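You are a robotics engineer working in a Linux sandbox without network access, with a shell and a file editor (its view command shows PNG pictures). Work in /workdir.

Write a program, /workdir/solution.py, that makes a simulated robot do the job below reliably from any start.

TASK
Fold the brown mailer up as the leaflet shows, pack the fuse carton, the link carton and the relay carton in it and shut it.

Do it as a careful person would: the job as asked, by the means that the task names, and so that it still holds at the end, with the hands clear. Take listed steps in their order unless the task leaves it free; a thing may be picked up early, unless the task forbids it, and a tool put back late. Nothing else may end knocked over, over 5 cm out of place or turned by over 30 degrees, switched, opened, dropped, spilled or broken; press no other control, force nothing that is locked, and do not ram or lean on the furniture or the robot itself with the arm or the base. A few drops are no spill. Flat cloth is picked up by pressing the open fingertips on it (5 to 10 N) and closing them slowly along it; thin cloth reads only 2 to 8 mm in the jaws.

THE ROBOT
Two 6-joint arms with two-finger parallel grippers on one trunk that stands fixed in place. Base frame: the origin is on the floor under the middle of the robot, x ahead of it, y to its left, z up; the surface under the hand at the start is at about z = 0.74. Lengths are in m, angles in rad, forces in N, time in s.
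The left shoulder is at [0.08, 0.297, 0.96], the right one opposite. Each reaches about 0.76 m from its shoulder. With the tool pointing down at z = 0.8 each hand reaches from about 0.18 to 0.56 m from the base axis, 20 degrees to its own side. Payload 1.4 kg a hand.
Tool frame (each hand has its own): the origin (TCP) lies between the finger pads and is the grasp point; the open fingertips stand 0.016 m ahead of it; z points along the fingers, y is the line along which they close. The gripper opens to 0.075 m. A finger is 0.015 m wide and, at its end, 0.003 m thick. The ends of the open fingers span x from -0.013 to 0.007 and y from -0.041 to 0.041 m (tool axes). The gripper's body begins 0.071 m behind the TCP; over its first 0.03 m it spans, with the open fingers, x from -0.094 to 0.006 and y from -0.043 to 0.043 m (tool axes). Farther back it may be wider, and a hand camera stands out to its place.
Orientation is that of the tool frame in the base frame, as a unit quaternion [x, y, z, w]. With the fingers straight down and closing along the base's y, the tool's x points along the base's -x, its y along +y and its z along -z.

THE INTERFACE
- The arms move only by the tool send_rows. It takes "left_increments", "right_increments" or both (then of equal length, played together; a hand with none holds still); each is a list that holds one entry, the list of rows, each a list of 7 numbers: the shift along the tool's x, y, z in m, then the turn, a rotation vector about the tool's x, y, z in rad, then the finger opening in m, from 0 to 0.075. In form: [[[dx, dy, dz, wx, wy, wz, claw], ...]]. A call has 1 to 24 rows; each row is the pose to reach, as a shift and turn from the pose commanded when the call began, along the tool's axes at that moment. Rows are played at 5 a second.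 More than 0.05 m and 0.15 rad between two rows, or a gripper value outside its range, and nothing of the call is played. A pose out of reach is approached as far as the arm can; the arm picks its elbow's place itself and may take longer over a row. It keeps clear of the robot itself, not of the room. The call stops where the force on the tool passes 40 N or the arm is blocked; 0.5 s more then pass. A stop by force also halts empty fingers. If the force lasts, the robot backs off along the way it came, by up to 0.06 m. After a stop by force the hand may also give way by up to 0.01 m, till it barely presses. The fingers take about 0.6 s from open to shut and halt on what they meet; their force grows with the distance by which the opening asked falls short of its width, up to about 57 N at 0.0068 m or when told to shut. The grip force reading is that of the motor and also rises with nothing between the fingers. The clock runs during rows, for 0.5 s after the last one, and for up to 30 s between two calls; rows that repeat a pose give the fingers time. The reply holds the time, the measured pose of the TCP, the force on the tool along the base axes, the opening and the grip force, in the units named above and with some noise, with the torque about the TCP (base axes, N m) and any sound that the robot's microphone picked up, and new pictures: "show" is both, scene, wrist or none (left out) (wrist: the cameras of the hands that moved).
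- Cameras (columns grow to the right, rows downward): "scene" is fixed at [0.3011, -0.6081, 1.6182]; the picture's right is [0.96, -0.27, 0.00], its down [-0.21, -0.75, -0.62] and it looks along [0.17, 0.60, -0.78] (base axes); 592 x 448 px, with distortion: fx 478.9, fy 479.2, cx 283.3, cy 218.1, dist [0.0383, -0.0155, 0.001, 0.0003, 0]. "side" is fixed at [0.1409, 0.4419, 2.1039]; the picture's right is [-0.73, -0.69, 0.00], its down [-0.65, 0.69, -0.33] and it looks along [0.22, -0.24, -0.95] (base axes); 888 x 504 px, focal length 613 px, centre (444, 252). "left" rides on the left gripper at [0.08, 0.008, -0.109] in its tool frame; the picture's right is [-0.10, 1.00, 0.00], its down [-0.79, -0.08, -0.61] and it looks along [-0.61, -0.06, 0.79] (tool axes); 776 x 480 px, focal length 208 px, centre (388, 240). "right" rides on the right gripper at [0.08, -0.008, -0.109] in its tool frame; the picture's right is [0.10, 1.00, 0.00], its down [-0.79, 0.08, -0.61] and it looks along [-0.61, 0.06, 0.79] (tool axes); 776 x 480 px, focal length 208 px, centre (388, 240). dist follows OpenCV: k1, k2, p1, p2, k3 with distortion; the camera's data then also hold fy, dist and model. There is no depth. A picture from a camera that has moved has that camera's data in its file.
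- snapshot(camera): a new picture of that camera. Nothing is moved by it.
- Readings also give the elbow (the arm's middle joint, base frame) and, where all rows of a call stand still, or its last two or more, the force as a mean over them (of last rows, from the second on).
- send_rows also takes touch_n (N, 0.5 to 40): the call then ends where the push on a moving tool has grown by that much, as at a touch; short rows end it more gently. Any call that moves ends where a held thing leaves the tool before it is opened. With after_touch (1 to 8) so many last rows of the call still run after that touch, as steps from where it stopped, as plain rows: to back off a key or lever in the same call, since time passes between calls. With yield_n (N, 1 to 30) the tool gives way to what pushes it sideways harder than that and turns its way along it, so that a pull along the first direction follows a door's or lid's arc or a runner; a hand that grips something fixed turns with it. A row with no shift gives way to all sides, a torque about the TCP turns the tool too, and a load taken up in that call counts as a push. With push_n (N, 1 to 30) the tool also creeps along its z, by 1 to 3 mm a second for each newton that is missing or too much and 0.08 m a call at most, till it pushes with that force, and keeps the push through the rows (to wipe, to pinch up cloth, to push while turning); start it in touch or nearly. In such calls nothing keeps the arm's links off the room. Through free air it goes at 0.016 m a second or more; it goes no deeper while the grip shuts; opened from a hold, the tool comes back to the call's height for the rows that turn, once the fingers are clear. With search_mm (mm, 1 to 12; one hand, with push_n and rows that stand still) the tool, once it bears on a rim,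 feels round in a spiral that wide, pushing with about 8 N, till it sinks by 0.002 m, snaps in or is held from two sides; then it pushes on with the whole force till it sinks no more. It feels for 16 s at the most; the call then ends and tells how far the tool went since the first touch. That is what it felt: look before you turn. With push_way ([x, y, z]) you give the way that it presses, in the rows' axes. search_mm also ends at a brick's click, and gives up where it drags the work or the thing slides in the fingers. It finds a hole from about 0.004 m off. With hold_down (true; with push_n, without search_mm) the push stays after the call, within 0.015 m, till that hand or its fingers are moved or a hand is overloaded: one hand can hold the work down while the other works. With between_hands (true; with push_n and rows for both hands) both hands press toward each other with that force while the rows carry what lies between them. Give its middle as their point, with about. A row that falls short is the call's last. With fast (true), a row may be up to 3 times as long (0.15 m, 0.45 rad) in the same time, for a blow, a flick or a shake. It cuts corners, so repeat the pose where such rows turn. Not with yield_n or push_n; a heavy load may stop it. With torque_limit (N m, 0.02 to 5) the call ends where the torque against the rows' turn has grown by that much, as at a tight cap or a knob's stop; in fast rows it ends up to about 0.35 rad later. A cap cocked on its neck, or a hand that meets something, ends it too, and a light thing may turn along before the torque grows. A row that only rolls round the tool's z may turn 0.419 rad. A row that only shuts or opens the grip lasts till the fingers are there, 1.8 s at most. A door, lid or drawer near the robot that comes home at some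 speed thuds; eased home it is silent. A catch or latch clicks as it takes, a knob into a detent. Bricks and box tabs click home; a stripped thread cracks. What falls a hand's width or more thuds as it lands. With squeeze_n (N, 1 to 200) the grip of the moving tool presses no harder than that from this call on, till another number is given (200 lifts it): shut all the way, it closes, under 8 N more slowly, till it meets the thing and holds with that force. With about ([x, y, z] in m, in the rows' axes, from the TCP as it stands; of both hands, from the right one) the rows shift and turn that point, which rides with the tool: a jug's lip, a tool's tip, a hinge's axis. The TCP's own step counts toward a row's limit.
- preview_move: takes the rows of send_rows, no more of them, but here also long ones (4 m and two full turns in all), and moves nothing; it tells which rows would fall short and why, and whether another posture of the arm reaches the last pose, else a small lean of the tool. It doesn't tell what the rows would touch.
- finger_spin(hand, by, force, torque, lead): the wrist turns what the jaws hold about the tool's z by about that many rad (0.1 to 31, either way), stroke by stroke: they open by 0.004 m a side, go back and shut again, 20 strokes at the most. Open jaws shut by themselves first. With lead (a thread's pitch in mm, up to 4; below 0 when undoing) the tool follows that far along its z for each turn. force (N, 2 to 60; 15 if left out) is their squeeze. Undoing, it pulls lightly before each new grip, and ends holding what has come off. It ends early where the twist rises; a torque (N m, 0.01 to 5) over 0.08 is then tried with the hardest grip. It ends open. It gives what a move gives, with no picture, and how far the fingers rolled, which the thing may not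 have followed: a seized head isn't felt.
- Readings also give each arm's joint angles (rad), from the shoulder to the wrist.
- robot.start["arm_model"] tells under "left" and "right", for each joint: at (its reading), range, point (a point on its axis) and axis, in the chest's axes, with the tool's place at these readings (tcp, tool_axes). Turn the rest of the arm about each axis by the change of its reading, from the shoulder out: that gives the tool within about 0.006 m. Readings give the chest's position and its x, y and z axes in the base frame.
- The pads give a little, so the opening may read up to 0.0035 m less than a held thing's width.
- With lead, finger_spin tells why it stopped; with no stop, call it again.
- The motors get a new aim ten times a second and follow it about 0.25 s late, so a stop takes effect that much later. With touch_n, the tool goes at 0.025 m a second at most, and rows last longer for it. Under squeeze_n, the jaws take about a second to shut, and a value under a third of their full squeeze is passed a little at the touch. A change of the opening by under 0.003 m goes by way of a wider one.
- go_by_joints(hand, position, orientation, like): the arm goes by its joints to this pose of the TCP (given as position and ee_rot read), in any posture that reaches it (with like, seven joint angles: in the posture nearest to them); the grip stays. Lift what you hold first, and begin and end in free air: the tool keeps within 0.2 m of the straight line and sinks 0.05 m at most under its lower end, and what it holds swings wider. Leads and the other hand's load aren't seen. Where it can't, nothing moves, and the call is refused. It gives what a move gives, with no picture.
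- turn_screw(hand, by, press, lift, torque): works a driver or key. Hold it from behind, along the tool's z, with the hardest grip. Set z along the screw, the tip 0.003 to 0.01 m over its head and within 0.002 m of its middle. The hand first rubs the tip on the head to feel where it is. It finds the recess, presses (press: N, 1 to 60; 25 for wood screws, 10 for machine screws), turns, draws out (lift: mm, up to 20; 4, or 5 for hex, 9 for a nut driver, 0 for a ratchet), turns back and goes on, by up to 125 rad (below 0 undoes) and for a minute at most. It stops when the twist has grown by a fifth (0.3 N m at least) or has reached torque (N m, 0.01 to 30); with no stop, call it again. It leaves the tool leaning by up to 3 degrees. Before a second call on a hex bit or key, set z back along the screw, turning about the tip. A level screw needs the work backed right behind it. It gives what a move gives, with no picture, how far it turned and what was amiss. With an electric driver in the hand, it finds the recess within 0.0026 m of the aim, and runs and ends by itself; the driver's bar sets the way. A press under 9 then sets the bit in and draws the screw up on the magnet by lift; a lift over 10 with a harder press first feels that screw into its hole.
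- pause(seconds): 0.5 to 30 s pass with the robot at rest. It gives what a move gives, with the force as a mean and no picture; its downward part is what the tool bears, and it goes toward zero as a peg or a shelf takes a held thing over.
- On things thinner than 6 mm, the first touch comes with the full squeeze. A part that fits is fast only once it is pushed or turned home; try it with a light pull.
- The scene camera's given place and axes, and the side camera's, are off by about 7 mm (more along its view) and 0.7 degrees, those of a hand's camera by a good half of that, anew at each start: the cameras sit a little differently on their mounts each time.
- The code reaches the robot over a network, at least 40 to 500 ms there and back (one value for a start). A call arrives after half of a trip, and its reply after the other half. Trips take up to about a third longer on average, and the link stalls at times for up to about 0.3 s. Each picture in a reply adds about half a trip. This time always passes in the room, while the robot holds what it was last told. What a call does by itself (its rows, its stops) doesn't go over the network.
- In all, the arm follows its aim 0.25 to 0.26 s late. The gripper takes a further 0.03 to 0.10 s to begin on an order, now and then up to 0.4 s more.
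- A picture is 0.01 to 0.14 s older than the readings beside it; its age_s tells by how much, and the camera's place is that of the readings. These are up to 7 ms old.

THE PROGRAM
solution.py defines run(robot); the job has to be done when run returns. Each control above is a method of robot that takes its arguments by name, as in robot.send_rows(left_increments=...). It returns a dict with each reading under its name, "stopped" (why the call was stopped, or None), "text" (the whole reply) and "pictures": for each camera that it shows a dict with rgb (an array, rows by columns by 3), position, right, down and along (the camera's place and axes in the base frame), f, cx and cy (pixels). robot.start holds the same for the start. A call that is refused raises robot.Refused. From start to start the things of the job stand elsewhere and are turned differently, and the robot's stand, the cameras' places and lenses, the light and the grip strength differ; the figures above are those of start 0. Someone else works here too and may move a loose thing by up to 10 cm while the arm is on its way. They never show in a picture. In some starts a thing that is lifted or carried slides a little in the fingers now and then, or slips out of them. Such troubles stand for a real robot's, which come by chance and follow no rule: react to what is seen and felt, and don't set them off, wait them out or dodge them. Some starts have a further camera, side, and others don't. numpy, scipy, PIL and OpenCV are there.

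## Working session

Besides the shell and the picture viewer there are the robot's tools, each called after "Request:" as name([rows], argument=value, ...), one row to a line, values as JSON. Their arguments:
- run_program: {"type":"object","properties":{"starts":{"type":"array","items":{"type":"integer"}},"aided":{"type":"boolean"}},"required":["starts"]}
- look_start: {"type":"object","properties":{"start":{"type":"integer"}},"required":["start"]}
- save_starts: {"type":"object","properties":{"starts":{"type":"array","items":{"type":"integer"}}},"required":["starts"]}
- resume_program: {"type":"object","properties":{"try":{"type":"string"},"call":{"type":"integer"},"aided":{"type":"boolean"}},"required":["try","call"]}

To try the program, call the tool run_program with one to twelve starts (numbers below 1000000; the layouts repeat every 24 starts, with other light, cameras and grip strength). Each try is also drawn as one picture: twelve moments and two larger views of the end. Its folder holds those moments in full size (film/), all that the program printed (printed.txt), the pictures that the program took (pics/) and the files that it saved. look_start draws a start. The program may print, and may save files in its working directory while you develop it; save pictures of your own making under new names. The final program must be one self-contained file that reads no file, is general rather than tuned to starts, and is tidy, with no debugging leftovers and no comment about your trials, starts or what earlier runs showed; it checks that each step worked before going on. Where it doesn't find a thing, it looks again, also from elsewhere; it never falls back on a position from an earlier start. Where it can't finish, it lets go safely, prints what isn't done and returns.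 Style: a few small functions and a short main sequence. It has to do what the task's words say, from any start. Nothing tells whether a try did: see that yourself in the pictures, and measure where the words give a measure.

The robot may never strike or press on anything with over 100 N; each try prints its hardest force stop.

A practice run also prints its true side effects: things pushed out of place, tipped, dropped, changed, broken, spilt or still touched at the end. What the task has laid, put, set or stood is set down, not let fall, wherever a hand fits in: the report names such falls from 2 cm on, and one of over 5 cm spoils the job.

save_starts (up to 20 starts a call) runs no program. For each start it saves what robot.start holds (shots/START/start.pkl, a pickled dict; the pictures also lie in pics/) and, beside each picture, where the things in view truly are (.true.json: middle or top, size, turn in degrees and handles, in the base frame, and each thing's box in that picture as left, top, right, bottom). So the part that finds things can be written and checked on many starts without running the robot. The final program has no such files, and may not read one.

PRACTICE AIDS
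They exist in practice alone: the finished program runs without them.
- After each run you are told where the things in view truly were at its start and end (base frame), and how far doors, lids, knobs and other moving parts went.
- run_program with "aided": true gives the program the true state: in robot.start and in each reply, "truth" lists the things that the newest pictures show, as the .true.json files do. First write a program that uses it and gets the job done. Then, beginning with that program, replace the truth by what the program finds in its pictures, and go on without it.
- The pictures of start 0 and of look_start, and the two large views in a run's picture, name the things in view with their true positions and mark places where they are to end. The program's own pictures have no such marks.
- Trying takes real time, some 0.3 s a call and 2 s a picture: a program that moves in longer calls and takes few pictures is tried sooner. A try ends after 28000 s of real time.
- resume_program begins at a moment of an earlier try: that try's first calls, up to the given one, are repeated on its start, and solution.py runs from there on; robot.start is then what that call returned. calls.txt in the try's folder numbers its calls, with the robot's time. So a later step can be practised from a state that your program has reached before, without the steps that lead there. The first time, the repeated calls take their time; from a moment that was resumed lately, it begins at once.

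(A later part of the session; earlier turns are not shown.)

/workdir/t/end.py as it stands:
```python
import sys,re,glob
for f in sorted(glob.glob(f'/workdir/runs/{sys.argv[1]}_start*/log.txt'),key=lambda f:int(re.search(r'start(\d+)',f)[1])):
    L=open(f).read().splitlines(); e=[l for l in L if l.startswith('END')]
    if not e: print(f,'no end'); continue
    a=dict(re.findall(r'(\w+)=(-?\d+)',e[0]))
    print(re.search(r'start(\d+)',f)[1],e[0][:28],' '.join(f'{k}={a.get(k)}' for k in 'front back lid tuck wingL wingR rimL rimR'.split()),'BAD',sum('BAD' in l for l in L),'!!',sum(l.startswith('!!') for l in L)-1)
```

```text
truly, parts that move: brown mailer front wall turns from 90 (shut) to 0 (open) degrees: 0 at the start, 0 to 138.4 on the way, 89.2 at the end; brown mailer right inner wall turns from 90 (shut) to 0 (open) degrees: 0 at the start, 0 to 111.1 on the way, 94.2 at the end; brown mailer right wall top turns from 90 (shut) to 0 (open) degrees: -0 at the start, -0.1 to 95.4 on the way, 85.1 at the end; brown mailer right front ear turns from 90 (shut) to 0 (open) degrees: -0 at the start, -5.4 to 155.3 on the way, 89.6 at the end; brown mailer left front ear turns from 90 (shut) to 0 (open) degrees: -0 at the start, -5.4 to 151.7 on the way, 89.5 at the end; brown mailer right outer wall turns from 90 (shut) to 0 (open) degrees: -0 at the start, -1.5 to 90.5 on the way, 89.6 at the end; brown mailer right back ear turns from 90 (shut) to 0 (open) degrees: 0 at the start, -3.2 to 145 on the way, 89.5 at the end; brown mailer left outer wall turns from 90 (shut) to 0 (open) degrees: -0 at the start, -0.5 to 90.4 on the way, 89.6 at the end
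line_up: the blank does not follow the fingers
The mailer is folded, packed and shut.

start 39: the program ran to its end; ended at 1664 s after 757 calls; force stops 0; side effects: none; picture: runs/069_start39/film.png
truly, at the start (base frame, m): brown mailer middle [0.423, 0.02, 0.741], turned -111.0 degrees; fuse carton middle [0.499, 0.366, 0.754], turned -9.0 degrees; brown mailer inside top [0.426, 0.018, 0.743], turned -111.0 degrees; link carton middle [0.555, -0.35, 0.752], turned -63.0 degrees; relay carton middle [0.373, 0.314, 0.755], turned 166.0 degrees; brown mailer right outer wall middle [0.373, -0.106, 0.741], turned to -0.0 degrees (shut 90.0, open 0.0); brown mailer right front ear middle [0.294, -0.065, 0.741], turned to -0.0 degrees (shut 90.0, open 0.0); brown mailer right wall top middle [0.361, -0.139, 0.741], turned to 0.0 degrees (shut 90.0, open 0.0); brown mailer right inner wall middle [0.348, -0.17, 0.741], turned to 0.0 degrees (shut 90.0, open 0.0); brown mailer left front ear middle [0.385, 0.17, 0.741], turned to -0.0 degrees (shut 90.0, open 0.0); brown mailer right back ear middle [0.46, -0.13, 0.741], turned to 0.0 degrees (shut 90.0, open 0.0); brown mailer front wall middle [0.339, 0.053, 0.741], turned to 0.0 degrees (shut 90.0, open 0.0); brown mailer left outer wall middle [0.472, 0.145, 0.741], turned to -0.0 degrees (shut 90.0, open 0.0); brown mailer left wall top middle [0.484, 0.178, 0.741], turned to 0.0 degrees (shut 90.0, open 0.0); brown mailer left inner wall middle [0.497, 0.21, 0.741], turned to 0.0 degrees (shut 90.0, open 0.0); brown mailer back wall middle [0.507, -0.013, 0.741], turned to -0.0 degrees (shut 90.0, open 0.0)
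truly, at the end (base frame, m): brown mailer middle [0.454, -0.003, 0.741], turned -104.0 degrees; fuse carton middle [0.466, 0.047, 0.757], turned -13.0 degrees; brown mailer inside top [0.458, -0.004, 0.743], turned -104.0 degrees; link carton middle [0.444, -0.051, 0.755], turned -13.0 degrees; relay carton middle [0.458, -0.001, 0.758], turned 167.0 degrees; brown mailer right wall top middle [0.43, -0.1, 0.805], turned to 82.1 degrees (shut 90.0, open 0.0); brown mailer right lid wing middle [0.429, -0.089, 0.818], turned to 97.5 degrees (shut 90.0, open 0.0); brown mailer right outer wall middle [0.429, -0.104, 0.773], turned to 89.6 degrees (shut 90.0, open 0.0); brown mailer right front ear middle [0.399, -0.092, 0.771], turned to 90.0 degrees (shut 90.0, open 0.0); brown mailer right inner wall middle [0.431, -0.097, 0.774], turned to 97.2 degrees (shut 90.0, open 0.0); brown mailer left front ear middle [0.447, 0.102, 0.771], turned to 89.5 degrees (shut 90.0, open 0.0); brown mailer left lid wing middle [0.472, 0.084, 0.818], turned to 98.3 degrees (shut 90.0, open 0.0); brown mailer left wall top middle [0.478, 0.094, 0.804], turned to 92.8 degrees (shut 90.0, open 0.0); brown mailer left outer wall middle [0.479, 0.097, 0.773], turned to 89.6 degrees (shut 90.0, open 0.0); brown mailer left inner wall middle [0.477, 0.091, 0.773], turned to 86.6 degrees (shut 90.0, open 0.0); brown mailer tuck flap middle [0.391, 0.012, 0.866], turned to 42.4 degrees (shut 90.0, open 0.0)
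truly, parts that move: brown mailer right outer wall turns from 90 (shut) to 0 (open) degrees: -0 at the start, -0.1 to 90.5 on the way, 89.6 at the end; brown mailer right front ear turns from 90 (shut) to 0 (open) degrees: -0 at the start, -4.5 to 155.4 on the way, 90 at the end; brown mailer right wall top turns from 90 (shut) to 0 (open) degrees: 0 at the start, -0.2 to 88.9 on the way, 82.1 at the end; brown mailer right inner wall turns from 90 (shut) to 0 (open) degrees: 0 at the start, -0.1 to 106.3 on the way, 97.2 at the end; brown mailer left front ear turns from 90 (shut) to 0 (open) degrees: -0 at the start, -4.5 to 150.4 on the way, 89.5 at the end; brown mailer right back ear turns from 90 (shut) to 0 (open) degrees: 0 at the start, -2.2 to 146.6 on the way, 89.5 at the end; brown mailer front wall turns from 90 (shut) to 0 (open) degrees: 0 at the start, 0 to 137.8 on the way, 91.2 at the end; brown mailer left outer wall turns from 90 (shut) to 0 (open) degrees: -0 at the start, -0 to 90.4 on the way, 89.6 at the end
pack: the relay carton is not in the fingers
shut: the lid has come up again
shut: the lid has come up again
shut: the lid has come up again
shut: the lid has come up again
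Stopped, as shut keeps going wrong. Not done: shutting the mailer.

start 40: the program ran to its end; ended at 1278 s after 599 calls; force stops 0; side effects: none; picture: runs/069_start40/film.png
truly, at the start (base frame, m): brown mailer middle [0.498, 0.042, 0.741], turned -170.0 degrees; fuse carton middle [0.388, 0.233, 0.754], turned 81.0 degrees; brown mailer inside top [0.498, 0.038, 0.743], turned -170.0 degrees; link carton middle [0.457, -0.372, 0.752], turned 45.0 degrees; relay carton middle [0.432, 0.413, 0.755], turned -38.0 degrees; brown mailer right back ear middle [0.388, -0.067, 0.741], turned to 0.0 degrees (shut 90.0, open 0.0); brown mailer right inner wall middle [0.296, 0.008, 0.741], turned to 0.0 degrees (shut 90.0, open 0.0); brown mailer right wall top middle [0.33, 0.014, 0.741], turned to -0.0 degrees (shut 90.0, open 0.0); brown mailer right front ear middle [0.358, 0.109, 0.741], turned to -0.0 degrees (shut 90.0, open 0.0); brown mailer right outer wall middle [0.365, 0.02, 0.741], turned to -0.0 degrees (shut 90.0, open 0.0); brown mailer right lid wing middle [0.414, -0.155, 0.741], turned to 0.0 degrees (shut 90.0, open 0.0); brown mailer front wall middle [0.483, 0.131, 0.741], turned to 0.0 degrees (shut 90.0, open 0.0); brown mailer back wall middle [0.513, -0.047, 0.741], turned to -0.0 degrees (shut 90.0, open 0.0); brown mailer lid middle [0.527, -0.135, 0.741], turned to -0.0 degrees (shut 90.0, open 0.0); brown mailer tuck flap middle [0.542, -0.219, 0.741], turned to -0.0 degrees (shut 90.0, open 0.0); brown mailer left front ear middle [0.607, 0.151, 0.741], turned to -0.0 degrees (shut 90.0, open 0.0)
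truly, at the end (base frame, m): brown mailer middle [0.419, 0.006, 0.741], turned -90.0 degrees; fuse carton middle [0.421, 0.057, 0.757], turned 0.0 degrees; brown mailer inside top [0.423, 0.006, 0.743], turned -90.0 degrees; link carton middle [0.424, -0.04, 0.755], turned 0.0 degrees; relay carton middle [0.421, 0.011, 0.758], turned 0.0 degrees; brown mailer right wall top middle [0.419, -0.095, 0.805], turned to 80.4 degrees (shut 90.0, open 0.0); brown mailer left wall top middle [0.419, 0.106, 0.804], turned to 92.7 degrees (shut 90.0, open 0.0); brown mailer left front ear middle [0.386, 0.106, 0.772], turned to 89.5 degrees (shut 90.0, open 0.0); brown mailer right front ear middle [0.386, -0.094, 0.772], turned to 89.8 degrees (shut 90.0, open 0.0); brown mailer right outer wall middle [0.419, -0.098, 0.773], turned to 89.6 degrees (shut 90.0, open 0.0); brown mailer left outer wall middle [0.419, 0.109, 0.773], turned to 89.6 degrees (shut 90.0, open 0.0); brown mailer right inner wall middle [0.419, -0.091, 0.775], turned to 98.8 degrees (shut 90.0, open 0.0); brown mailer left inner wall middle [0.419, 0.102, 0.773], turned to 86.6 degrees (shut 90.0, open 0.0); brown mailer right lid wing middle [0.419, -0.083, 0.779], turned to 98.4 degrees (shut 90.0, open 0.0); brown mailer left lid wing middle [0.42, 0.094, 0.779], turned to 98.6 degrees (shut 90.0, open 0.0); brown mailer right back ear middle [0.451, -0.095, 0.771], turned to 89.5 degrees (shut 90.0, open 0.0)
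truly, parts that move: brown mailer right back ear turns from 90 (shut) to 0 (open) degrees: 0 at the start, -3.1 to 144.5 on the way, 89.5 at the end; brown mailer right inner wall turns from 90 (shut) to 0 (open) degrees: 0 at the start, -0.1 to 110.5 on the way, 98.8 at the end; brown mailer right wall top turns from 90 (shut) to 0 (open) degrees: -0 at the start, -0.1 to 89.8 on the way, 80.4 at the end; brown mailer right front ear turns from 90 (shut) to 0 (open) degrees: -0 at the start, -5.1 to 155.8 on the way, 89.8 at the end; brown mailer right outer wall turns from 90 (shut) to 0 (open) degrees: -0 at the start, -0 to 90.5 on the way, 89.6 at the end; brown mailer right lid wing turns from 90 (shut) to 0 (open) degrees: 0 at the start, 0 to 165.2 on the way, 98.4 at the end; brown mailer front wall turns from 90 (shut) to 0 (open) degrees: 0 at the start, 0 to 138.2 on the way, 89.1 at the end; brown mailer back wall turns from 90 (shut) to 0 (open) degrees: -0 at the start, -0 to 136.6 on the way, 91.2 at the end
The mailer is folded, packed and shut.

start 41: the program ran to its end; ended at 1341 s after 802 calls; force stops 2, the hardest at 45 N; side effects: mailer flap is still touched; picture: runs/069_start41/film.png
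truly, at the start (base frame, m): brown mailer middle [0.487, -0.147, 0.741], turned 5.0 degrees; fuse carton middle [0.501, 0.359, 0.754], turned 173.0 degrees; brown mailer inside top [0.486, -0.143, 0.743], turned 5.0 degrees; link carton middle [0.475, -0.357, 0.752], turned -128.0 degrees; relay carton middle [0.356, 0.346, 0.755], turned -126.0 degrees; brown mailer left wall top middle [0.317, -0.163, 0.741], turned to -0.0 degrees (shut 90.0, open 0.0); brown mailer left outer wall middle [0.352, -0.159, 0.741], turned to -0.0 degrees (shut 90.0, open 0.0); brown mailer left inner wall middle [0.283, -0.166, 0.741], turned to -0.0 degrees (shut 90.0, open 0.0); brown mailer left back ear middle [0.353, -0.07, 0.741], turned to 0.0 degrees (shut 90.0, open 0.0); brown mailer left lid wing middle [0.355, 0.022, 0.741], turned to 0.0 degrees (shut 90.0, open 0.0); brown mailer left front ear middle [0.369, -0.247, 0.741], turned to -0.0 degrees (shut 90.0, open 0.0); brown mailer back wall middle [0.478, -0.057, 0.741], turned to -0.0 degrees (shut 90.0, open 0.0); brown mailer lid middle [0.47, 0.031, 0.741], turned to -0.0 degrees (shut 90.0, open 0.0); brown mailer front wall middle [0.495, -0.237, 0.741], turned to 0.0 degrees (shut 90.0, open 0.0); brown mailer tuck flap middle [0.463, 0.116, 0.741], turned to -0.0 degrees (shut 90.0, open 0.0); brown mailer right back ear middle [0.604, -0.047, 0.741], turned to 0.0 degrees (shut 90.0, open 0.0)
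truly, at the end (base frame, m): brown mailer middle [0.29, 0.358, 0.746], turned -162.0 degrees; fuse carton middle [0.532, 0.387, 0.754], turned 177.0 degrees; brown mailer inside top [0.292, 0.354, 0.747], turned -162.0 degrees; link carton middle [0.53, -0.382, 0.752], turned -180.0 degrees; relay carton middle [0.469, 0.464, 0.755], turned -179.0 degrees; brown mailer tuck flap middle [0.303, 0.319, 0.934], turned to 2.3 degrees (shut 90.0, open 0.0); brown mailer lid middle [0.311, 0.293, 0.853], turned to 43.5 degrees (shut 90.0, open 0.0); brown mailer left lid wing middle [0.421, 0.329, 0.854], turned to 0.0 degrees (shut 90.0, open 0.0); brown mailer front wall middle [0.271, 0.416, 0.782], turned to 80.9 degrees (shut 90.0, open 0.0); brown mailer right lid wing middle [0.201, 0.258, 0.853], turned to 1.5 degrees (shut 90.0, open 0.0); brown mailer left front ear middle [0.374, 0.422, 0.783], turned to 91.5 degrees (shut 90.0, open 0.0); brown mailer left inner wall middle [0.437, 0.4, 0.807], turned to 81.2 degrees (shut 90.0, open 0.0); brown mailer left back ear middle [0.402, 0.343, 0.78], turned to 86.0 degrees (shut 90.0, open 0.0); brown mailer back wall middle [0.313, 0.289, 0.77], turned to 69.1 degrees (shut 90.0, open 0.0); brown mailer right front ear middle [0.185, 0.361, 0.783], turned to 92.1 degrees (shut 90.0, open 0.0); brown mailer right back ear middle [0.209, 0.281, 0.78], turned to 87.4 degrees (shut 90.0, open 0.0)
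truly, parts that move: brown mailer left wall top turns from 90 (shut) to 0 (open) degrees: -0 at the start, -8.7 to 74.8 on the way, 11.4 at the end; brown mailer left outer wall turns from 90 (shut) to 0 (open) degrees: -0 at the start, -43 to 91.1 on the way, 63.3 at the end; brown mailer left inner wall turns from 90 (shut) to 0 (open) degrees: -0 at the start, -0.1 to 153.8 on the way, 81.2 at the end; brown mailer left back ear turns from 90 (shut) to 0 (open) degrees: 0 at the start, -3.4 to 144.1 on the way, 86 at the end; brown mailer left lid wing turns from 90 (shut) to 0 (open) degrees: 0 at the start, -2.4 to 0.8 on the way, 0 at the end; brown mailer left front ear turns from 90 (shut) to 0 (open) degrees: -0 at the start, -1.1 to 153.8 on the way, 91.5 at the end; brown mailer back wall turns from 90 (shut) to 0 (open) degrees: -0 at the start, -1 to 136.8 on the way, 69.1 at the end; brown mailer lid turns from 90 (shut) to 0 (open) degrees: -0 at the start, -1.5 to 84.5 on the way, 43.5 at the end
park: the fuse carton is not in the fingers
raise_front: the edge stays on the table
raise_front: the edge stays on the table
raise_front: the edge stays on the table
roll_side: the tabs have not gone home
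roll_side: the tabs have not gone home
roll_side: stopped in row 9 (left hand): the force on the tool passed its limit at 45 N (the readings are from after the stop); the commanded pose is now the measured one
roll_side: row 1 steps farther than a row can; nothing moved
Stopped, as roll_side keeps going wrong. Not done: folding the mailer up, packing the cartons, shutting the mailer.

start 42: the program ran to its end; ended at 404 s after 265 calls; force stops 0; side effects: none; picture: runs/069_start42/film.png
truly, at the start (base frame, m): brown mailer middle [0.409, -0.043, 0.741], turned -93.0 degrees; fuse carton middle [0.433, 0.261, 0.754], turned -68.0 degrees; brown mailer inside top [0.413, -0.043, 0.743], turned -93.0 degrees; link carton middle [0.328, -0.363, 0.752], turned -79.0 degrees; relay carton middle [0.325, 0.262, 0.755], turned -172.0 degrees; brown mailer left front ear middle [0.326, 0.087, 0.741], turned to -0.0 degrees (shut 90.0, open 0.0); brown mailer left outer wall middle [0.416, 0.092, 0.741], turned to -0.0 degrees (shut 90.0, open 0.0); brown mailer left wall top middle [0.418, 0.126, 0.741], turned to 0.0 degrees (shut 90.0, open 0.0); brown mailer left inner wall middle [0.419, 0.161, 0.741], turned to 0.0 degrees (shut 90.0, open 0.0); brown mailer front wall middle [0.319, -0.038, 0.741], turned to 0.0 degrees (shut 90.0, open 0.0); brown mailer right front ear middle [0.313, -0.165, 0.741], turned to -0.0 degrees (shut 90.0, open 0.0); brown mailer left back ear middle [0.504, 0.078, 0.741], turned to 0.0 degrees (shut 90.0, open 0.0); brown mailer right outer wall middle [0.402, -0.178, 0.741], turned to -0.0 degrees (shut 90.0, open 0.0); brown mailer right wall top middle [0.4, -0.213, 0.741], turned to 0.0 degrees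 (shut 90.0, open 0.0); brown mailer right inner wall middle [0.398, -0.247, 0.741], turned to 0.0 degrees (shut 90.0, open 0.0); brown mailer back wall middle [0.499, -0.048, 0.741], turned to -0.0 degrees (shut 90.0, open 0.0)
truly, at the end (base frame, m): brown mailer middle [0.394, -0.051, 0.742], turned 180.0 degrees; fuse carton middle [0.519, 0.376, 0.754], turned -1.0 degrees; brown mailer inside top [0.394, -0.055, 0.743], turned 180.0 degrees; link carton middle [0.514, -0.394, 0.752], turned -1.0 degrees; relay carton middle [0.461, 0.454, 0.755], turned 179.0 degrees; brown mailer tuck flap middle [0.392, -0.315, 0.742], turned to 0.1 degrees (shut 90.0, open 0.0); brown mailer right lid wing middle [0.278, -0.23, 0.742], turned to 0.2 degrees (shut 90.0, open 0.0); brown mailer lid middle [0.393, -0.23, 0.741], turned to 0.2 degrees (shut 90.0, open 0.0); brown mailer right back ear middle [0.267, -0.139, 0.742], turned to 0.4 degrees (shut 90.0, open 0.0); brown mailer back wall middle [0.393, -0.141, 0.742], turned to -0.3 degrees (shut 90.0, open 0.0); brown mailer left lid wing middle [0.508, -0.231, 0.742], turned to 0.2 degrees (shut 90.0, open 0.0); brown mailer right front ear middle [0.268, 0.022, 0.769], turned to -1.0 degrees (shut 90.0, open 0.0); brown mailer right outer wall middle [0.259, -0.05, 0.742], turned to 0.3 degrees (shut 90.0, open 0.0); brown mailer left back ear middle [0.52, -0.141, 0.742], turned to 0.3 degrees (shut 90.0, open 0.0); brown mailer right wall top middle [0.224, -0.05, 0.742], turned to -0.0 degrees (shut 90.0, open 0.0); brown mailer front wall middle [0.394, 0.021, 0.77], turned to 65.9 degrees (shut 90.0, open 0.0)
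truly, parts that move: brown mailer left front ear turns from 90 (shut) to 0 (open) degrees: -0 at the start, -4.8 to 0.1 on the way, -1 at the end; brown mailer left outer wall turns from 90 (shut) to 0 (open) degrees: -0 at the start, -0.2 to 0.1 on the way, 0 at the end; brown mailer left wall top turns from 90 (shut) to 0 (open) degrees: 0 at the start, -0.2 to 0.3 on the way, 0.2 at the end; brown mailer left inner wall turns from 90 (shut) to 0 (open) degrees: 0 at the start, 0 to 0.2 on the way, 0 at the end; brown mailer front wall turns from 90 (shut) to 0 (open) degrees: 0 at the start, 0 to 138 on the way, 65.9 at the end; brown mailer right front ear turns from 90 (shut) to 0 (open) degrees: -0 at the start, -4.8 to 0.2 on the way, -1 at the end; brown mailer left back ear turns from 90 (shut) to 0 (open) degrees: 0 at the start, 0 to 0.4 on the way, 0.3 at the end; brown mailer right outer wall turns from 90 (shut) to 0 (open) degrees: -0 at the start, -0 to 0.5 on the way, 0.3 at the end
raise_front: the front wall has sprung back
raise_front: the left hand cannot reach [429. -28. 780.]
raise_front: the left hand cannot reach [429. -26. 780.]
raise_front: the left hand cannot reach [428. -24. 780.]
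Stopped, as raise_front keeps going wrong. Not done: folding the mailer up, packing the cartons, shutting the mailer.

start 43: the program ran to its end; ended at 1185 s after 587 calls; force stops 0; side effects: none; picture: runs/069_start43/film.png
truly, at the start (base frame, m): brown mailer middle [0.429, 0.076, 0.741], turned -76.0 degrees; fuse carton middle [0.302, 0.408, 0.754], turned -177.0 degrees; brown mailer inside top [0.433, 0.077, 0.743], turned -76.0 degrees; link carton middle [0.36, -0.314, 0.752], turned -162.0 degrees; relay carton middle [0.505, 0.317, 0.755], turned 155.0 degrees; brown mailer left front ear middle [0.312, 0.177, 0.741], turned to -0.0 degrees (shut 90.0, open 0.0); brown mailer left inner wall middle [0.38, 0.274, 0.741], turned to 0.0 degrees (shut 90.0, open 0.0); brown mailer left wall top middle [0.388, 0.241, 0.741], turned to 0.0 degrees (shut 90.0, open 0.0); brown mailer left outer wall middle [0.397, 0.207, 0.741], turned to -0.0 degrees (shut 90.0, open 0.0); brown mailer right front ear middle [0.372, -0.068, 0.741], turned to -0.0 degrees (shut 90.0, open 0.0); brown mailer front wall middle [0.341, 0.054, 0.741], turned to 0.0 degrees (shut 90.0, open 0.0); brown mailer left back ear middle [0.485, 0.22, 0.741], turned to 0.0 degrees (shut 90.0, open 0.0); brown mailer right outer wall middle [0.461, -0.055, 0.741], turned to -0.0 degrees (shut 90.0, open 0.0); brown mailer right wall top middle [0.47, -0.089, 0.741], turned to 0.0 degrees (shut 90.0, open 0.0); brown mailer right inner wall middle [0.478, -0.123, 0.741], turned to 0.0 degrees (shut 90.0, open 0.0); brown mailer back wall middle [0.517, 0.097, 0.741], turned to -0.0 degrees (shut 90.0, open 0.0)
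truly, at the end (base frame, m): brown mailer middle [0.414, 0.007, 0.741], turned -86.0 degrees; fuse carton middle [0.407, 0.056, 0.757], turned -176.0 degrees; brown mailer inside top [0.418, 0.007, 0.743], turned -86.0 degrees; link carton middle [0.42, -0.04, 0.755], turned -175.0 degrees; relay carton middle [0.414, 0.01, 0.758], turned -175.0 degrees; brown mailer left wall top middle [0.406, 0.107, 0.805], turned to 79.9 degrees (shut 90.0, open 0.0); brown mailer right wall top middle [0.422, -0.093, 0.804], turned to 92.3 degrees (shut 90.0, open 0.0); brown mailer left front ear middle [0.373, 0.104, 0.772], turned to 89.5 degrees (shut 90.0, open 0.0); brown mailer left outer wall middle [0.406, 0.11, 0.773], turned to 89.6 degrees (shut 90.0, open 0.0); brown mailer right front ear middle [0.388, -0.095, 0.772], turned to 89.6 degrees (shut 90.0, open 0.0); brown mailer left inner wall middle [0.406, 0.103, 0.775], turned to 99.3 degrees (shut 90.0, open 0.0); brown mailer left lid wing middle [0.407, 0.095, 0.78], turned to 98.5 degrees (shut 90.0, open 0.0); brown mailer right outer wall middle [0.422, -0.096, 0.773], turned to 89.6 degrees (shut 90.0, open 0.0); brown mailer left back ear middle [0.438, 0.109, 0.771], turned to 89.5 degrees (shut 90.0, open 0.0); brown mailer right inner wall middle [0.421, -0.089, 0.773], turned to 87.0 degrees (shut 90.0, open 0.0); brown mailer right lid wing middle [0.421, -0.082, 0.779], turned to 96.8 degrees (shut 90.0, open 0.0)
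truly, parts that move: brown mailer left front ear turns from 90 (shut) to 0 (open) degrees: -0 at the start, -6 to 153.4 on the way, 89.5 at the end; brown mailer left inner wall turns from 90 (shut) to 0 (open) degrees: 0 at the start, 0 to 111.3 on the way, 99.3 at the end; brown mailer left wall top turns from 90 (shut) to 0 (open) degrees: 0 at the start, 0 to 91.1 on the way, 79.9 at the end; brown mailer left outer wall turns from 90 (shut) to 0 (open) degrees: -0 at the start, -0 to 90.5 on the way, 89.6 at the end; brown mailer right front ear turns from 90 (shut) to 0 (open) degrees: -0 at the start, -6 to 154.5 on the way, 89.6 at the end; brown mailer front wall turns from 90 (shut) to 0 (open) degrees: 0 at the start, 0 to 138.8 on the way, 89.1 at the end; brown mailer left back ear turns from 90 (shut) to 0 (open) degrees: 0 at the start, -3 to 142.5 on the way, 89.5 at the end; brown mailer right outer wall turns from 90 (shut) to 0 (open) degrees: -0 at the start, -0.1 to 90.4 on the way, 89.6 at the end
The mailer is folded, packed and shut.

start 44: the program ran to its end; ended at 1447 s after 631 calls; force stops 0; side effects: none; picture: runs/069_start44/film.png
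truly, at the start (base frame, m): brown mailer middle [0.455, -0.161, 0.741], turned -51.0 degrees; fuse carton middle [0.423, 0.071, 0.754], turned -82.0 degrees; brown mailer inside top [0.458, -0.158, 0.743], turned -51.0 degrees; link carton middle [0.355, -0.493, 0.752], turned 85.0 degrees; relay carton middle [0.409, 0.203, 0.755], turned -111.0 degrees; brown mailer left inner wall middle [0.328, -0.001, 0.741], turned to 0.0 degrees (shut 90.0, open 0.0); brown mailer front wall middle [0.384, -0.217, 0.741], turned to 0.0 degrees (shut 90.0, open 0.0); brown mailer left wall top middle [0.349, -0.028, 0.741], turned to 0.0 degrees (shut 90.0, open 0.0); brown mailer right front ear middle [0.464, -0.315, 0.741], turned to -0.0 degrees (shut 90.0, open 0.0); brown mailer left outer wall middle [0.371, -0.055, 0.741], turned to -0.0 degrees (shut 90.0, open 0.0); brown mailer left front ear middle [0.306, -0.118, 0.741], turned to -0.0 degrees (shut 90.0, open 0.0); brown mailer left back ear middle [0.446, -0.007, 0.741], turned to 0.0 degrees (shut 90.0, open 0.0); brown mailer right outer wall middle [0.539, -0.267, 0.741], turned to -0.0 degrees (shut 90.0, open 0.0); brown mailer right wall top middle [0.561, -0.294, 0.741], turned to 0.0 degrees (shut 90.0, open 0.0); brown mailer right inner wall middle [0.582, -0.321, 0.741], turned to 0.0 degrees (shut 90.0, open 0.0); brown mailer back wall middle [0.526, -0.104, 0.741], turned to -0.0 degrees (shut 90.0, open 0.0)
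truly, at the end (base frame, m): brown mailer middle [0.426, 0.003, 0.741], turned -88.0 degrees; fuse carton middle [0.426, 0.057, 0.757], turned 1.0 degrees; brown mailer inside top [0.43, 0.003, 0.743], turned -88.0 degrees; link carton middle [0.432, -0.044, 0.755], turned 3.0 degrees; brown mailer left wall top middle [0.423, 0.103, 0.805], turned to 82.5 degrees (shut 90.0, open 0.0); brown mailer right wall top middle [0.429, -0.097, 0.804], turned to 90.7 degrees (shut 90.0, open 0.0); brown mailer left front ear middle [0.39, 0.102, 0.772], turned to 89.5 degrees (shut 90.0, open 0.0); brown mailer left outer wall middle [0.423, 0.107, 0.773], turned to 89.6 degrees (shut 90.0, open 0.0); brown mailer left inner wall middle [0.423, 0.1, 0.774], turned to 96.8 degrees (shut 90.0, open 0.0); brown mailer right outer wall middle [0.429, -0.1, 0.773], turned to 89.6 degrees (shut 90.0, open 0.0); brown mailer left lid wing middle [0.424, 0.092, 0.779], turned to 98.2 degrees (shut 90.0, open 0.0); brown mailer right inner wall middle [0.428, -0.093, 0.773], turned to 88.7 degrees (shut 90.0, open 0.0); brown mailer right lid wing middle [0.429, -0.086, 0.779], turned to 97.9 degrees (shut 90.0, open 0.0); brown mailer left back ear middle [0.455, 0.104, 0.771], turned to 89.5 degrees (shut 90.0, open 0.0); brown mailer right back ear middle [0.461, -0.096, 0.771], turned to 89.5 degrees (shut 90.0, open 0.0); brown mailer front wall middle [0.366, 0.002, 0.773], turned to 89.1 degrees (shut 90.0, open 0.0)
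truly, parts that move: brown mailer left inner wall turns from 90 (shut) to 0 (open) degrees: 0 at the start, 0 to 105.3 on the way, 96.8 at the end; brown mailer front wall turns from 90 (shut) to 0 (open) degrees: 0 at the start, 0 to 138 on the way, 89.1 at the end; brown mailer left wall top turns from 90 (shut) to 0 (open) degrees: 0 at the start, -0.1 to 91.9 on the way, 82.5 at the end; brown mailer right front ear turns from 90 (shut) to 0 (open) degrees: -0 at the start, -4.8 to 152.8 on the way, 89.5 at the end; brown mailer left outer wall turns from 90 (shut) to 0 (open) degrees: -0 at the start, -0.1 to 90.4 on the way, 89.6 at the end; brown mailer left front ear turns from 90 (shut) to 0 (open) degrees: -0 at the start, -4.8 to 151.7 on the way, 89.5 at the end; brown mailer left back ear turns from 90 (shut) to 0 (open) degrees: 0 at the start, -2.3 to 146 on the way, 89.5 at the end; brown mailer right outer wall turns from 90 (shut) to 0 (open) degrees: -0 at the start, -0.1 to 90.4 on the way, 89.6 at the end
The mailer is folded, packed and shut.

start 45: the program ran to its end; ended at 1273 s after 618 calls; force stops 0; side effects: none; picture: runs/069_start45/film.png
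truly, at the start (base frame, m): brown mailer middle [0.485, -0.091, 0.741], turned -122.0 degrees; fuse carton middle [0.35, 0.235, 0.754], turned -156.0 degrees; brown mailer inside top [0.489, -0.093, 0.743], turned -122.0 degrees; link carton middle [0.509, -0.382, 0.752], turned 3.0 degrees; relay carton middle [0.456, 0.3, 0.755], turned -86.0 degrees; brown mailer right front ear middle [0.343, -0.151, 0.741], turned to -0.0 degrees (shut 90.0, open 0.0); brown mailer right wall top middle [0.396, -0.235, 0.741], turned to 0.0 degrees (shut 90.0, open 0.0); brown mailer right outer wall middle [0.415, -0.206, 0.741], turned to -0.0 degrees (shut 90.0, open 0.0); brown mailer right inner wall middle [0.378, -0.264, 0.741], turned to 0.0 degrees (shut 90.0, open 0.0); brown mailer front wall middle [0.409, -0.043, 0.741], turned to 0.0 degrees (shut 90.0, open 0.0); brown mailer left front ear middle [0.476, 0.064, 0.741], turned to -0.0 degrees (shut 90.0, open 0.0); brown mailer right back ear middle [0.495, -0.245, 0.741], turned to 0.0 degrees (shut 90.0, open 0.0); brown mailer back wall middle [0.563, -0.138, 0.741], turned to -0.0 degrees (shut 90.0, open 0.0); brown mailer left outer wall middle [0.556, 0.024, 0.741], turned to -0.0 degrees (shut 90.0, open 0.0); brown mailer left wall top middle [0.575, 0.054, 0.741], turned to 0.0 degrees (shut 90.0, open 0.0); brown mailer left inner wall middle [0.593, 0.083, 0.741], turned to 0.0 degrees (shut 90.0, open 0.0)
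truly, at the end (base frame, m): brown mailer middle [0.423, 0.007, 0.741], turned -87.0 degrees; fuse carton middle [0.422, 0.058, 0.757], turned -177.0 degrees; link carton middle [0.427, -0.04, 0.755], turned 4.0 degrees; relay carton middle [0.425, 0.012, 0.758], turned -177.0 degrees; brown mailer left wall top middle [0.417, 0.107, 0.805], turned to 88.2 degrees (shut 90.0, open 0.0); brown mailer left front ear middle [0.384, 0.105, 0.772], turned to 89.5 degrees (shut 90.0, open 0.0); brown mailer right wall top middle [0.429, -0.093, 0.805], turned to 82.5 degrees (shut 90.0, open 0.0); brown mailer left outer wall middle [0.417, 0.11, 0.773], turned to 89.6 degrees (shut 90.0, open 0.0); brown mailer right front ear middle [0.396, -0.095, 0.772], turned to 89.5 degrees (shut 90.0, open 0.0); brown mailer left inner wall middle [0.417, 0.103, 0.774], turned to 91.1 degrees (shut 90.0, open 0.0); brown mailer left lid wing middle [0.419, 0.096, 0.779], turned to 98.1 degrees (shut 90.0, open 0.0); brown mailer right outer wall middle [0.429, -0.096, 0.773], turned to 89.6 degrees (shut 90.0, open 0.0); brown mailer left back ear middle [0.449, 0.109, 0.771], turned to 89.5 degrees (shut 90.0, open 0.0); brown mailer right inner wall middle [0.429, -0.089, 0.774], turned to 96.8 degrees (shut 90.0, open 0.0); brown mailer right lid wing middle [0.429, -0.082, 0.779], turned to 97.7 degrees (shut 90.0, open 0.0); brown mailer right back ear middle [0.461, -0.091, 0.771], turned to 89.5 degrees (shut 90.0, open 0.0)
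truly, parts that move: brown mailer right front ear turns from 90 (shut) to 0 (open) degrees: -0 at the start, -5.2 to 154.1 on the way, 89.5 at the end; brown mailer right wall top turns from 90 (shut) to 0 (open) degrees: 0 at the start, -0.1 to 91.4 on the way, 82.5 at the end; brown mailer right outer wall turns from 90 (shut) to 0 (open) degrees: -0 at the start, -0.3 to 90.5 on the way, 89.6 at the end; brown mailer right inner wall turns from 90 (shut) to 0 (open) degrees: 0 at the start, -0.1 to 109.1 on the way, 96.8 at the end; brown mailer front wall turns from 90 (shut) to 0 (open) degrees: 0 at the start, 0 to 138.3 on the way, 89.8 at the end; brown mailer left front ear turns from 90 (shut) to 0 (open) degrees: -0 at the start, -5.2 to 151.1 on the way, 89.5 at the end; brown mailer right back ear turns from 90 (shut) to 0 (open) degrees: 0 at the start, -3.1 to 146.3 on the way, 89.5 at the end; brown mailer back wall turns from 90 (shut) to 0 (open) degrees: -0 at the start, -0.1 to 136.6 on the way, 90.6 at the end
park: stopped in row 1 (left hand): the held thing left the tool; the commanded pose is now the measured one
The mailer is folded, packed and shut.

start 46: the program ran to its end; ended at 460 s after 266 calls; force stops 0; side effects: none; picture: runs/069_start46/film.png
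truly, at the start (base frame, m): brown mailer middle [0.454, 0.046, 0.741], turned -89.0 degrees; fuse carton middle [0.479, 0.416, 0.754], turned -91.0 degrees; brown mailer inside top [0.458, 0.046, 0.743], turned -89.0 degrees; link carton middle [0.613, -0.283, 0.752], turned -21.0 degrees; relay carton middle [0.624, 0.507, 0.755], turned 13.0 degrees; brown mailer right front ear middle [0.367, -0.082, 0.741], turned to -0.0 degrees (shut 90.0, open 0.0); brown mailer left front ear middle [0.363, 0.171, 0.741], turned to -0.0 degrees (shut 90.0, open 0.0); brown mailer left inner wall middle [0.451, 0.25, 0.741], turned to 0.0 degrees (shut 90.0, open 0.0); brown mailer left wall top middle [0.451, 0.216, 0.741], turned to 0.0 degrees (shut 90.0, open 0.0); brown mailer left outer wall middle [0.452, 0.181, 0.741], turned to -0.0 degrees (shut 90.0, open 0.0); brown mailer front wall middle [0.364, 0.044, 0.741], turned to 0.0 degrees (shut 90.0, open 0.0); brown mailer right outer wall middle [0.456, -0.089, 0.741], turned to -0.0 degrees (shut 90.0, open 0.0); brown mailer right wall top middle [0.456, -0.124, 0.741], turned to 0.0 degrees (shut 90.0, open 0.0); brown mailer right inner wall middle [0.457, -0.158, 0.741], turned to 0.0 degrees (shut 90.0, open 0.0); brown mailer left back ear middle [0.541, 0.173, 0.741], turned to 0.0 degrees (shut 90.0, open 0.0); brown mailer right back ear middle [0.545, -0.079, 0.741], turned to 0.0 degrees (shut 90.0, open 0.0)
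truly, at the end (base frame, m): brown mailer middle [0.402, 0.047, 0.742], turned 0.0 degrees; fuse carton middle [0.522, 0.38, 0.754], turned 0.0 degrees; brown mailer inside top [0.402, 0.051, 0.743], turned 0.0 degrees; link carton middle [0.52, -0.392, 0.752], turned -1.0 degrees; relay carton middle [0.461, 0.455, 0.755], turned 0.0 degrees; brown mailer tuck flap middle [0.401, 0.312, 0.742], turned to 0.3 degrees (shut 90.0, open 0.0); brown mailer left lid wing middle [0.286, 0.227, 0.742], turned to 0.1 degrees (shut 90.0, open 0.0); brown mailer lid middle [0.401, 0.226, 0.742], turned to 0.0 degrees (shut 90.0, open 0.0); brown mailer left back ear middle [0.275, 0.136, 0.742], turned to 0.1 degrees (shut 90.0, open 0.0); brown mailer back wall middle [0.401, 0.137, 0.742], turned to -0.4 degrees (shut 90.0, open 0.0); brown mailer right lid wing middle [0.517, 0.227, 0.742], turned to 0.2 degrees (shut 90.0, open 0.0); brown mailer left outer wall middle [0.267, 0.047, 0.741], turned to -1.2 degrees (shut 90.0, open 0.0); brown mailer right back ear middle [0.528, 0.136, 0.742], turned to 0.2 degrees (shut 90.0, open 0.0); brown mailer left wall top middle [0.232, 0.046, 0.74], turned to -0.0 degrees (shut 90.0, open 0.0); brown mailer left front ear middle [0.276, -0.025, 0.769], turned to -1.1 degrees (shut 90.0, open 0.0); brown mailer left inner wall middle [0.198, 0.046, 0.74], turned to -0.0 degrees (shut 90.0, open 0.0)
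truly, parts that move: brown mailer right front ear turns from 90 (shut) to 0 (open) degrees: -0 at the start, -4.4 to 0.1 on the way, -1.1 at the end; brown mailer left front ear turns from 90 (shut) to 0 (open) degrees: -0 at the start, -4.4 to -0 on the way, -1.1 at the end; brown mailer left inner wall turns from 90 (shut) to 0 (open) degrees: 0 at the start, 0 to 0 on the way, -0 at the end; brown mailer left wall top turns from 90 (shut) to 0 (open) degrees: 0 at the start, 0 to 0 on the way, -0 at the end; brown mailer left outer wall turns from 90 (shut) to 0 (open) degrees: -0 at the start, -1.4 to -0 on the way, -1.2 at the end; brown mailer front wall turns from 90 (shut) to 0 (open) degrees: 0 at the start, 0 to 137.7 on the way, 65.7 at the end; brown mailer right outer wall turns from 90 (shut) to 0 (open) degrees: -0 at the start, -0.3 to 0.2 on the way, 0.1 at the end; brown mailer right wall top turns from 90 (shut) to 0 (open) degrees: 0 at the start, 0 to 0.6 on the way, 0.3 at the end
raise_front: the front wall has sprung back
raise_front: the right hand cannot reach [428.  31. 780.]
raise_front: the right hand cannot reach [428.  30. 780.]
raise_front: the right hand cannot reach [428.  30. 780.]
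Stopped, as raise_front keeps going wrong. Not done: folding the mailer up, packing the cartons, shutting the mailer.

start 47: the program ran to its end; ended at 1146 s after 597 calls; force stops 0; side effects: none; picture: runs/069_start47/film.png
truly, at the start (base frame, m): brown mailer middle [0.429, 0.007, 0.741], turned -96.0 degrees; fuse carton middle [0.483, 0.275, 0.754], turned -171.0 degrees; brown mailer inside top [0.433, 0.007, 0.743], turned -96.0 degrees; link carton middle [0.554, -0.25, 0.752], turned -48.0 degrees; relay carton middle [0.579, 0.296, 0.755], turned 110.0 degrees; brown mailer right front ear middle [0.328, -0.109, 0.741], turned to -0.0 degrees (shut 90.0, open 0.0); brown mailer front wall middle [0.339, 0.016, 0.741], turned to 0.0 degrees (shut 90.0, open 0.0); brown mailer right outer wall middle [0.415, -0.127, 0.741], turned to -0.0 degrees (shut 90.0, open 0.0); brown mailer right wall top middle [0.412, -0.162, 0.741], turned to 0.0 degrees (shut 90.0, open 0.0); brown mailer right inner wall middle [0.408, -0.196, 0.741], turned to 0.0 degrees (shut 90.0, open 0.0); brown mailer right back ear middle [0.505, -0.127, 0.741], turned to 0.0 degrees (shut 90.0, open 0.0); brown mailer back wall middle [0.519, -0.002, 0.741], turned to -0.0 degrees (shut 90.0, open 0.0); brown mailer left front ear middle [0.353, 0.142, 0.741], turned to -0.0 degrees (shut 90.0, open 0.0); brown mailer left outer wall middle [0.442, 0.141, 0.741], turned to -0.0 degrees (shut 90.0, open 0.0); brown mailer left wall top middle [0.446, 0.176, 0.741], turned to 0.0 degrees (shut 90.0, open 0.0); brown mailer right lid wing middle [0.597, -0.126, 0.741], turned to 0.0 degrees (shut 90.0, open 0.0)
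truly, at the end (base frame, m): brown mailer middle [0.406, 0.003, 0.741], turned -85.0 degrees; fuse carton middle [0.403, 0.053, 0.757], turned -176.0 degrees; brown mailer inside top [0.41, 0.003, 0.743], turned -85.0 degrees; link carton middle [0.412, -0.047, 0.755], turned 7.0 degrees; relay carton middle [0.41, 0.004, 0.758], turned -174.0 degrees; brown mailer left wall top middle [0.397, 0.102, 0.805], turned to 83.1 degrees (shut 90.0, open 0.0); brown mailer left front ear middle [0.364, 0.099, 0.772], turned to 89.5 degrees (shut 90.0, open 0.0); brown mailer right wall top middle [0.415, -0.097, 0.805], turned to 83.7 degrees (shut 90.0, open 0.0); brown mailer left outer wall middle [0.396, 0.106, 0.773], turned to 89.6 degrees (shut 90.0, open 0.0); brown mailer right front ear middle [0.382, -0.1, 0.772], turned to 89.5 degrees (shut 90.0, open 0.0); brown mailer left inner wall middle [0.397, 0.099, 0.774], turned to 96.2 degrees (shut 90.0, open 0.0); brown mailer left lid wing middle [0.398, 0.091, 0.779], turned to 98.3 degrees (shut 90.0, open 0.0); brown mailer right outer wall middle [0.415, -0.101, 0.773], turned to 89.6 degrees (shut 90.0, open 0.0); brown mailer left back ear middle [0.429, 0.105, 0.771], turned to 89.5 degrees (shut 90.0, open 0.0); brown mailer right inner wall middle [0.415, -0.093, 0.774], turned to 95.6 degrees (shut 90.0, open 0.0); brown mailer right lid wing middle [0.414, -0.087, 0.779], turned to 94.8 degrees (shut 90.0, open 0.0)
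truly, parts that move: brown mailer right front ear turns from 90 (shut) to 0 (open) degrees: -0 at the start, -7 to 152.7 on the way, 89.5 at the end; brown mailer front wall turns from 90 (shut) to 0 (open) degrees: 0 at the start, 0 to 139.6 on the way, 89.2 at the end; brown mailer right outer wall turns from 90 (shut) to 0 (open) degrees: -0 at the start, -0.2 to 90.4 on the way, 89.6 at the end; brown mailer right wall top turns from 90 (shut) to 0 (open) degrees: 0 at the start, -0.1 to 93.3 on the way, 83.7 at the end; brown mailer right inner wall turns from 90 (shut) to 0 (open) degrees: 0 at the start, -0.1 to 100.8 on the way, 95.6 at the end; brown mailer right back ear turns from 90 (shut) to 0 (open) degrees: 0 at the start, -2.6 to 146.4 on the way, 90.8 at the end; brown mailer back wall turns from 90 (shut) to 0 (open) degrees: -0 at the start, -0.1 to 136.3 on the way, 91.2 at the end; brown mailer left front ear turns from 90 (shut) to 0 (open) degrees: -0 at the start, -7 to 158.6 on the way, 89.5 at the end
The mailer is folded, packed and shut.
```

```bash
cd /workdir; python3 t/end.py 069; for s in 42 46; do echo "--- $s"; awk '/== raise_front/{p=1} /== raise_back/{p=0} p' runs/069_start$s/log.txt | cut -c1-170 | head -14; done; echo; echo front rest in all runs; for f in runs/06[569]_start*/log.txt; do echo -n "${f:5:3}_${f:14:2}: "; awk '/== raise_front/{p=1} /== face_robot/{p=0} p' $f | grep -o ' front=[0-9]*' | tr -d '\n' | sed 's/ front=/ /g'; echo; done
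```

```text
36 END 592 1149s real 2115s (41 front=90 back=90 lid=92 tuck=88 wingL=99 wingR=96 rimL=89 rimR=81 BAD 0 !! 0
37 END 597 1422s real 2447s (42 front=89 back=91 lid=91 tuck=89 wingL=98 wingR=89 rimL=80 rimR=90 BAD 0 !! 0
38 END 646 1381s real 2479s (41 front=89 back=91 lid=91 tuck=88 wingL=98 wingR=99 rimL=94 rimR=85 BAD 0 !! 1
39 END 757 1664s real 2746s (45 front=91 back=91 lid=54 tuck=42 wingL=98 wingR=98 rimL=93 rimR=82 BAD 0 !! 5
40 END 599 1275s real 2370s (41 front=89 back=91 lid=91 tuck=89 wingL=99 wingR=98 rimL=93 rimR=80 BAD 0 !! 0
41 END 801 1341s real 2222s (29 front=81 back=69 lid=44 tuck=2 wingL=0 wingR=2 rimL=11 rimR=0 BAD 3 !! 8
42 END 265 404s real 706s (394, front=66 back=-0 lid=0 tuck=0 wingL=0 wingR=0 rimL=0 rimR=-0 BAD 1 !! 4
43 END 587 1184s real 2257s (41 front=89 back=91 lid=91 tuck=89 wingL=98 wingR=97 rimL=80 rimR=92 BAD 0 !! 0
44 END 631 1444s real 2588s (42 front=89 back=91 lid=91 tuck=89 wingL=98 wingR=98 rimL=82 rimR=91 BAD 0 !! 0
45 END 618 1272s real 2234s (42 front=90 back=91 lid=92 tuck=88 wingL=98 wingR=98 rimL=88 rimR=82 BAD 0 !! 1
46 END 266 460s real 757s (402, front=66 back=-0 lid=0 tuck=0 wingL=0 wingR=0 rimL=-0 rimR=0 BAD 1 !! 4
47 END 597 1145s real 2077s (40 front=89 back=91 lid=91 tuck=88 wingL=98 wingR=95 rimL=83 rimR=84 BAD 0 !! 0
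--- 42
175 == raise_front  -1 227s
179    look 379 0.13 [-1. -1.  0.]   
185 238s span closed l e[2 -5 -2] F[0 -3 22] g67.3 (385, 40, 179, 0) 
186 242s span 44 inside 12 g -20.3 l e[4 3 -9] F[-2 3 13] g42.4  front=10
191    look 361 0.23 [-1.  0. -0.] front-3  
195    look 361 0.23 [-1.  0. -0.] front-3  
201 257s span closed l e[1 -5 -2] F[2 -3 22] g66.4 (385, 42, 179, 0) 
202 260s span 45 inside 11 g -5.3 l e[5 -4 -3] F[-6 1 16] g57.2  front=59
208    look 318 0.2 [-0.  0. -0.]   
212 274s scoop l e[0 0 2] F[0 0 0] g2.7 (384, 38, 179, 0) front=37
216 339s over l e[-2 3 2] F[0 2 6] g2.7 (388, 38, 178, 0) frontEL=-5 front=138 frontER=-5
219 346s left l e[0 1 0] F[-3 2 -1] g25.4 (398, -58, 180, 0) frontEL=-1 front=82 frontER=-1
224    look 850 0.43 [-2.  0. -0.] front-41 BAD 
!! 224 raise_front: the front wall has sprung back
--- 46
176 == raise_front  1 264s
180    look 279 0.22 [ 2. -0.  0.]   
186 277s span closed r e[-2 -5 -2] F[-2 -2 24] g67.6  
187 282s span 50 inside 11 g -20.1 r e[-10  1 -15] F[6 2 8] g42.6 (402, -48, 10, 0) front=15
192    look 273 0.31 [3. 0. 0.]   
196    look 277 0.22 [2. 1. 0.]   
202 300s span closed r e[-3 -4 -2] F[-2 -3 23] g64.7 (401, -54, 9, 0) 
203 304s span 38 inside 10 g -4.3 r e[-3 0 -2] F[0 -4 22] g56.8 (401, -53, 9, 0) front=57
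209    look 275 0.37 [2. 0. 0.]   
213 318s scoop r e[0 1 1] F[1 -1 0] g2.3 (400, -46, 10, 0) front=36
217 384s over r e[3 4 1] F[0 3 6] g2.6 (403, -45, 10, 0) frontER=-4 frontEL=-4 outerL=-1 front=138
220 392s left r e[1 1 0] F[2 1 -1] g25.4 (402, 49, 0, 0) frontER=-1 frontEL=-1 front=82
225    look 548 0.39 [ 2.  1. -0.] front-42 BAD 
!! 225 raise_front: the front wall has sprung back

front rest in all runs
065_12:  54 37 138 82
065_13:  18 36 139 83
065_14:  55 36 138 82
065_15:  54 37 138 82
065_16:  18 57 37 138 82 82
065_17:  16 35 139 83
065_18:  16 55 36 139 82
065_19:  54 37 138 82 81
065_20:  9 56 37 138 82
065_21:  20 58 35 137 82 81
066_24: 
066_25:  54 37 138 82
066_26:  55 37 138 82
066_27:  55 36 138 82
066_28:  9 56 36 138 82
066_29:  55 37 138 82
066_30:  18 35 139 83
066_31:  35 137 81
066_32:  53 36 138 82
066_33:  16 57 36 138 82
066_34:  48 36 139 83 82
066_35:  56 36 138 82 81
069_36:  54 37 138 82 81
069_37:  15 57 37 138 82 81
069_38:  14 56 37 138 82
069_39:  14 55 36 138 82 81
069_40:  15 56 37 138 82
069_41:  3 8 3 7 2 5 2 7 2 5 2 7 2 7 2 7 2 7 2 6 3 6 3 7 2 7 2 7 2 6 4 6 2 5 3 6 9 49 34 135 80 80
069_42:  10 59 37 138 82 69 57 54 66
069_43:  49 36 139 83
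069_44:  10 56 36 138 82
069_45:  53 36 138 82 82
069_46:  15 57 36 138 82 72 63 58 66
069_47:  51 36 140 83
```

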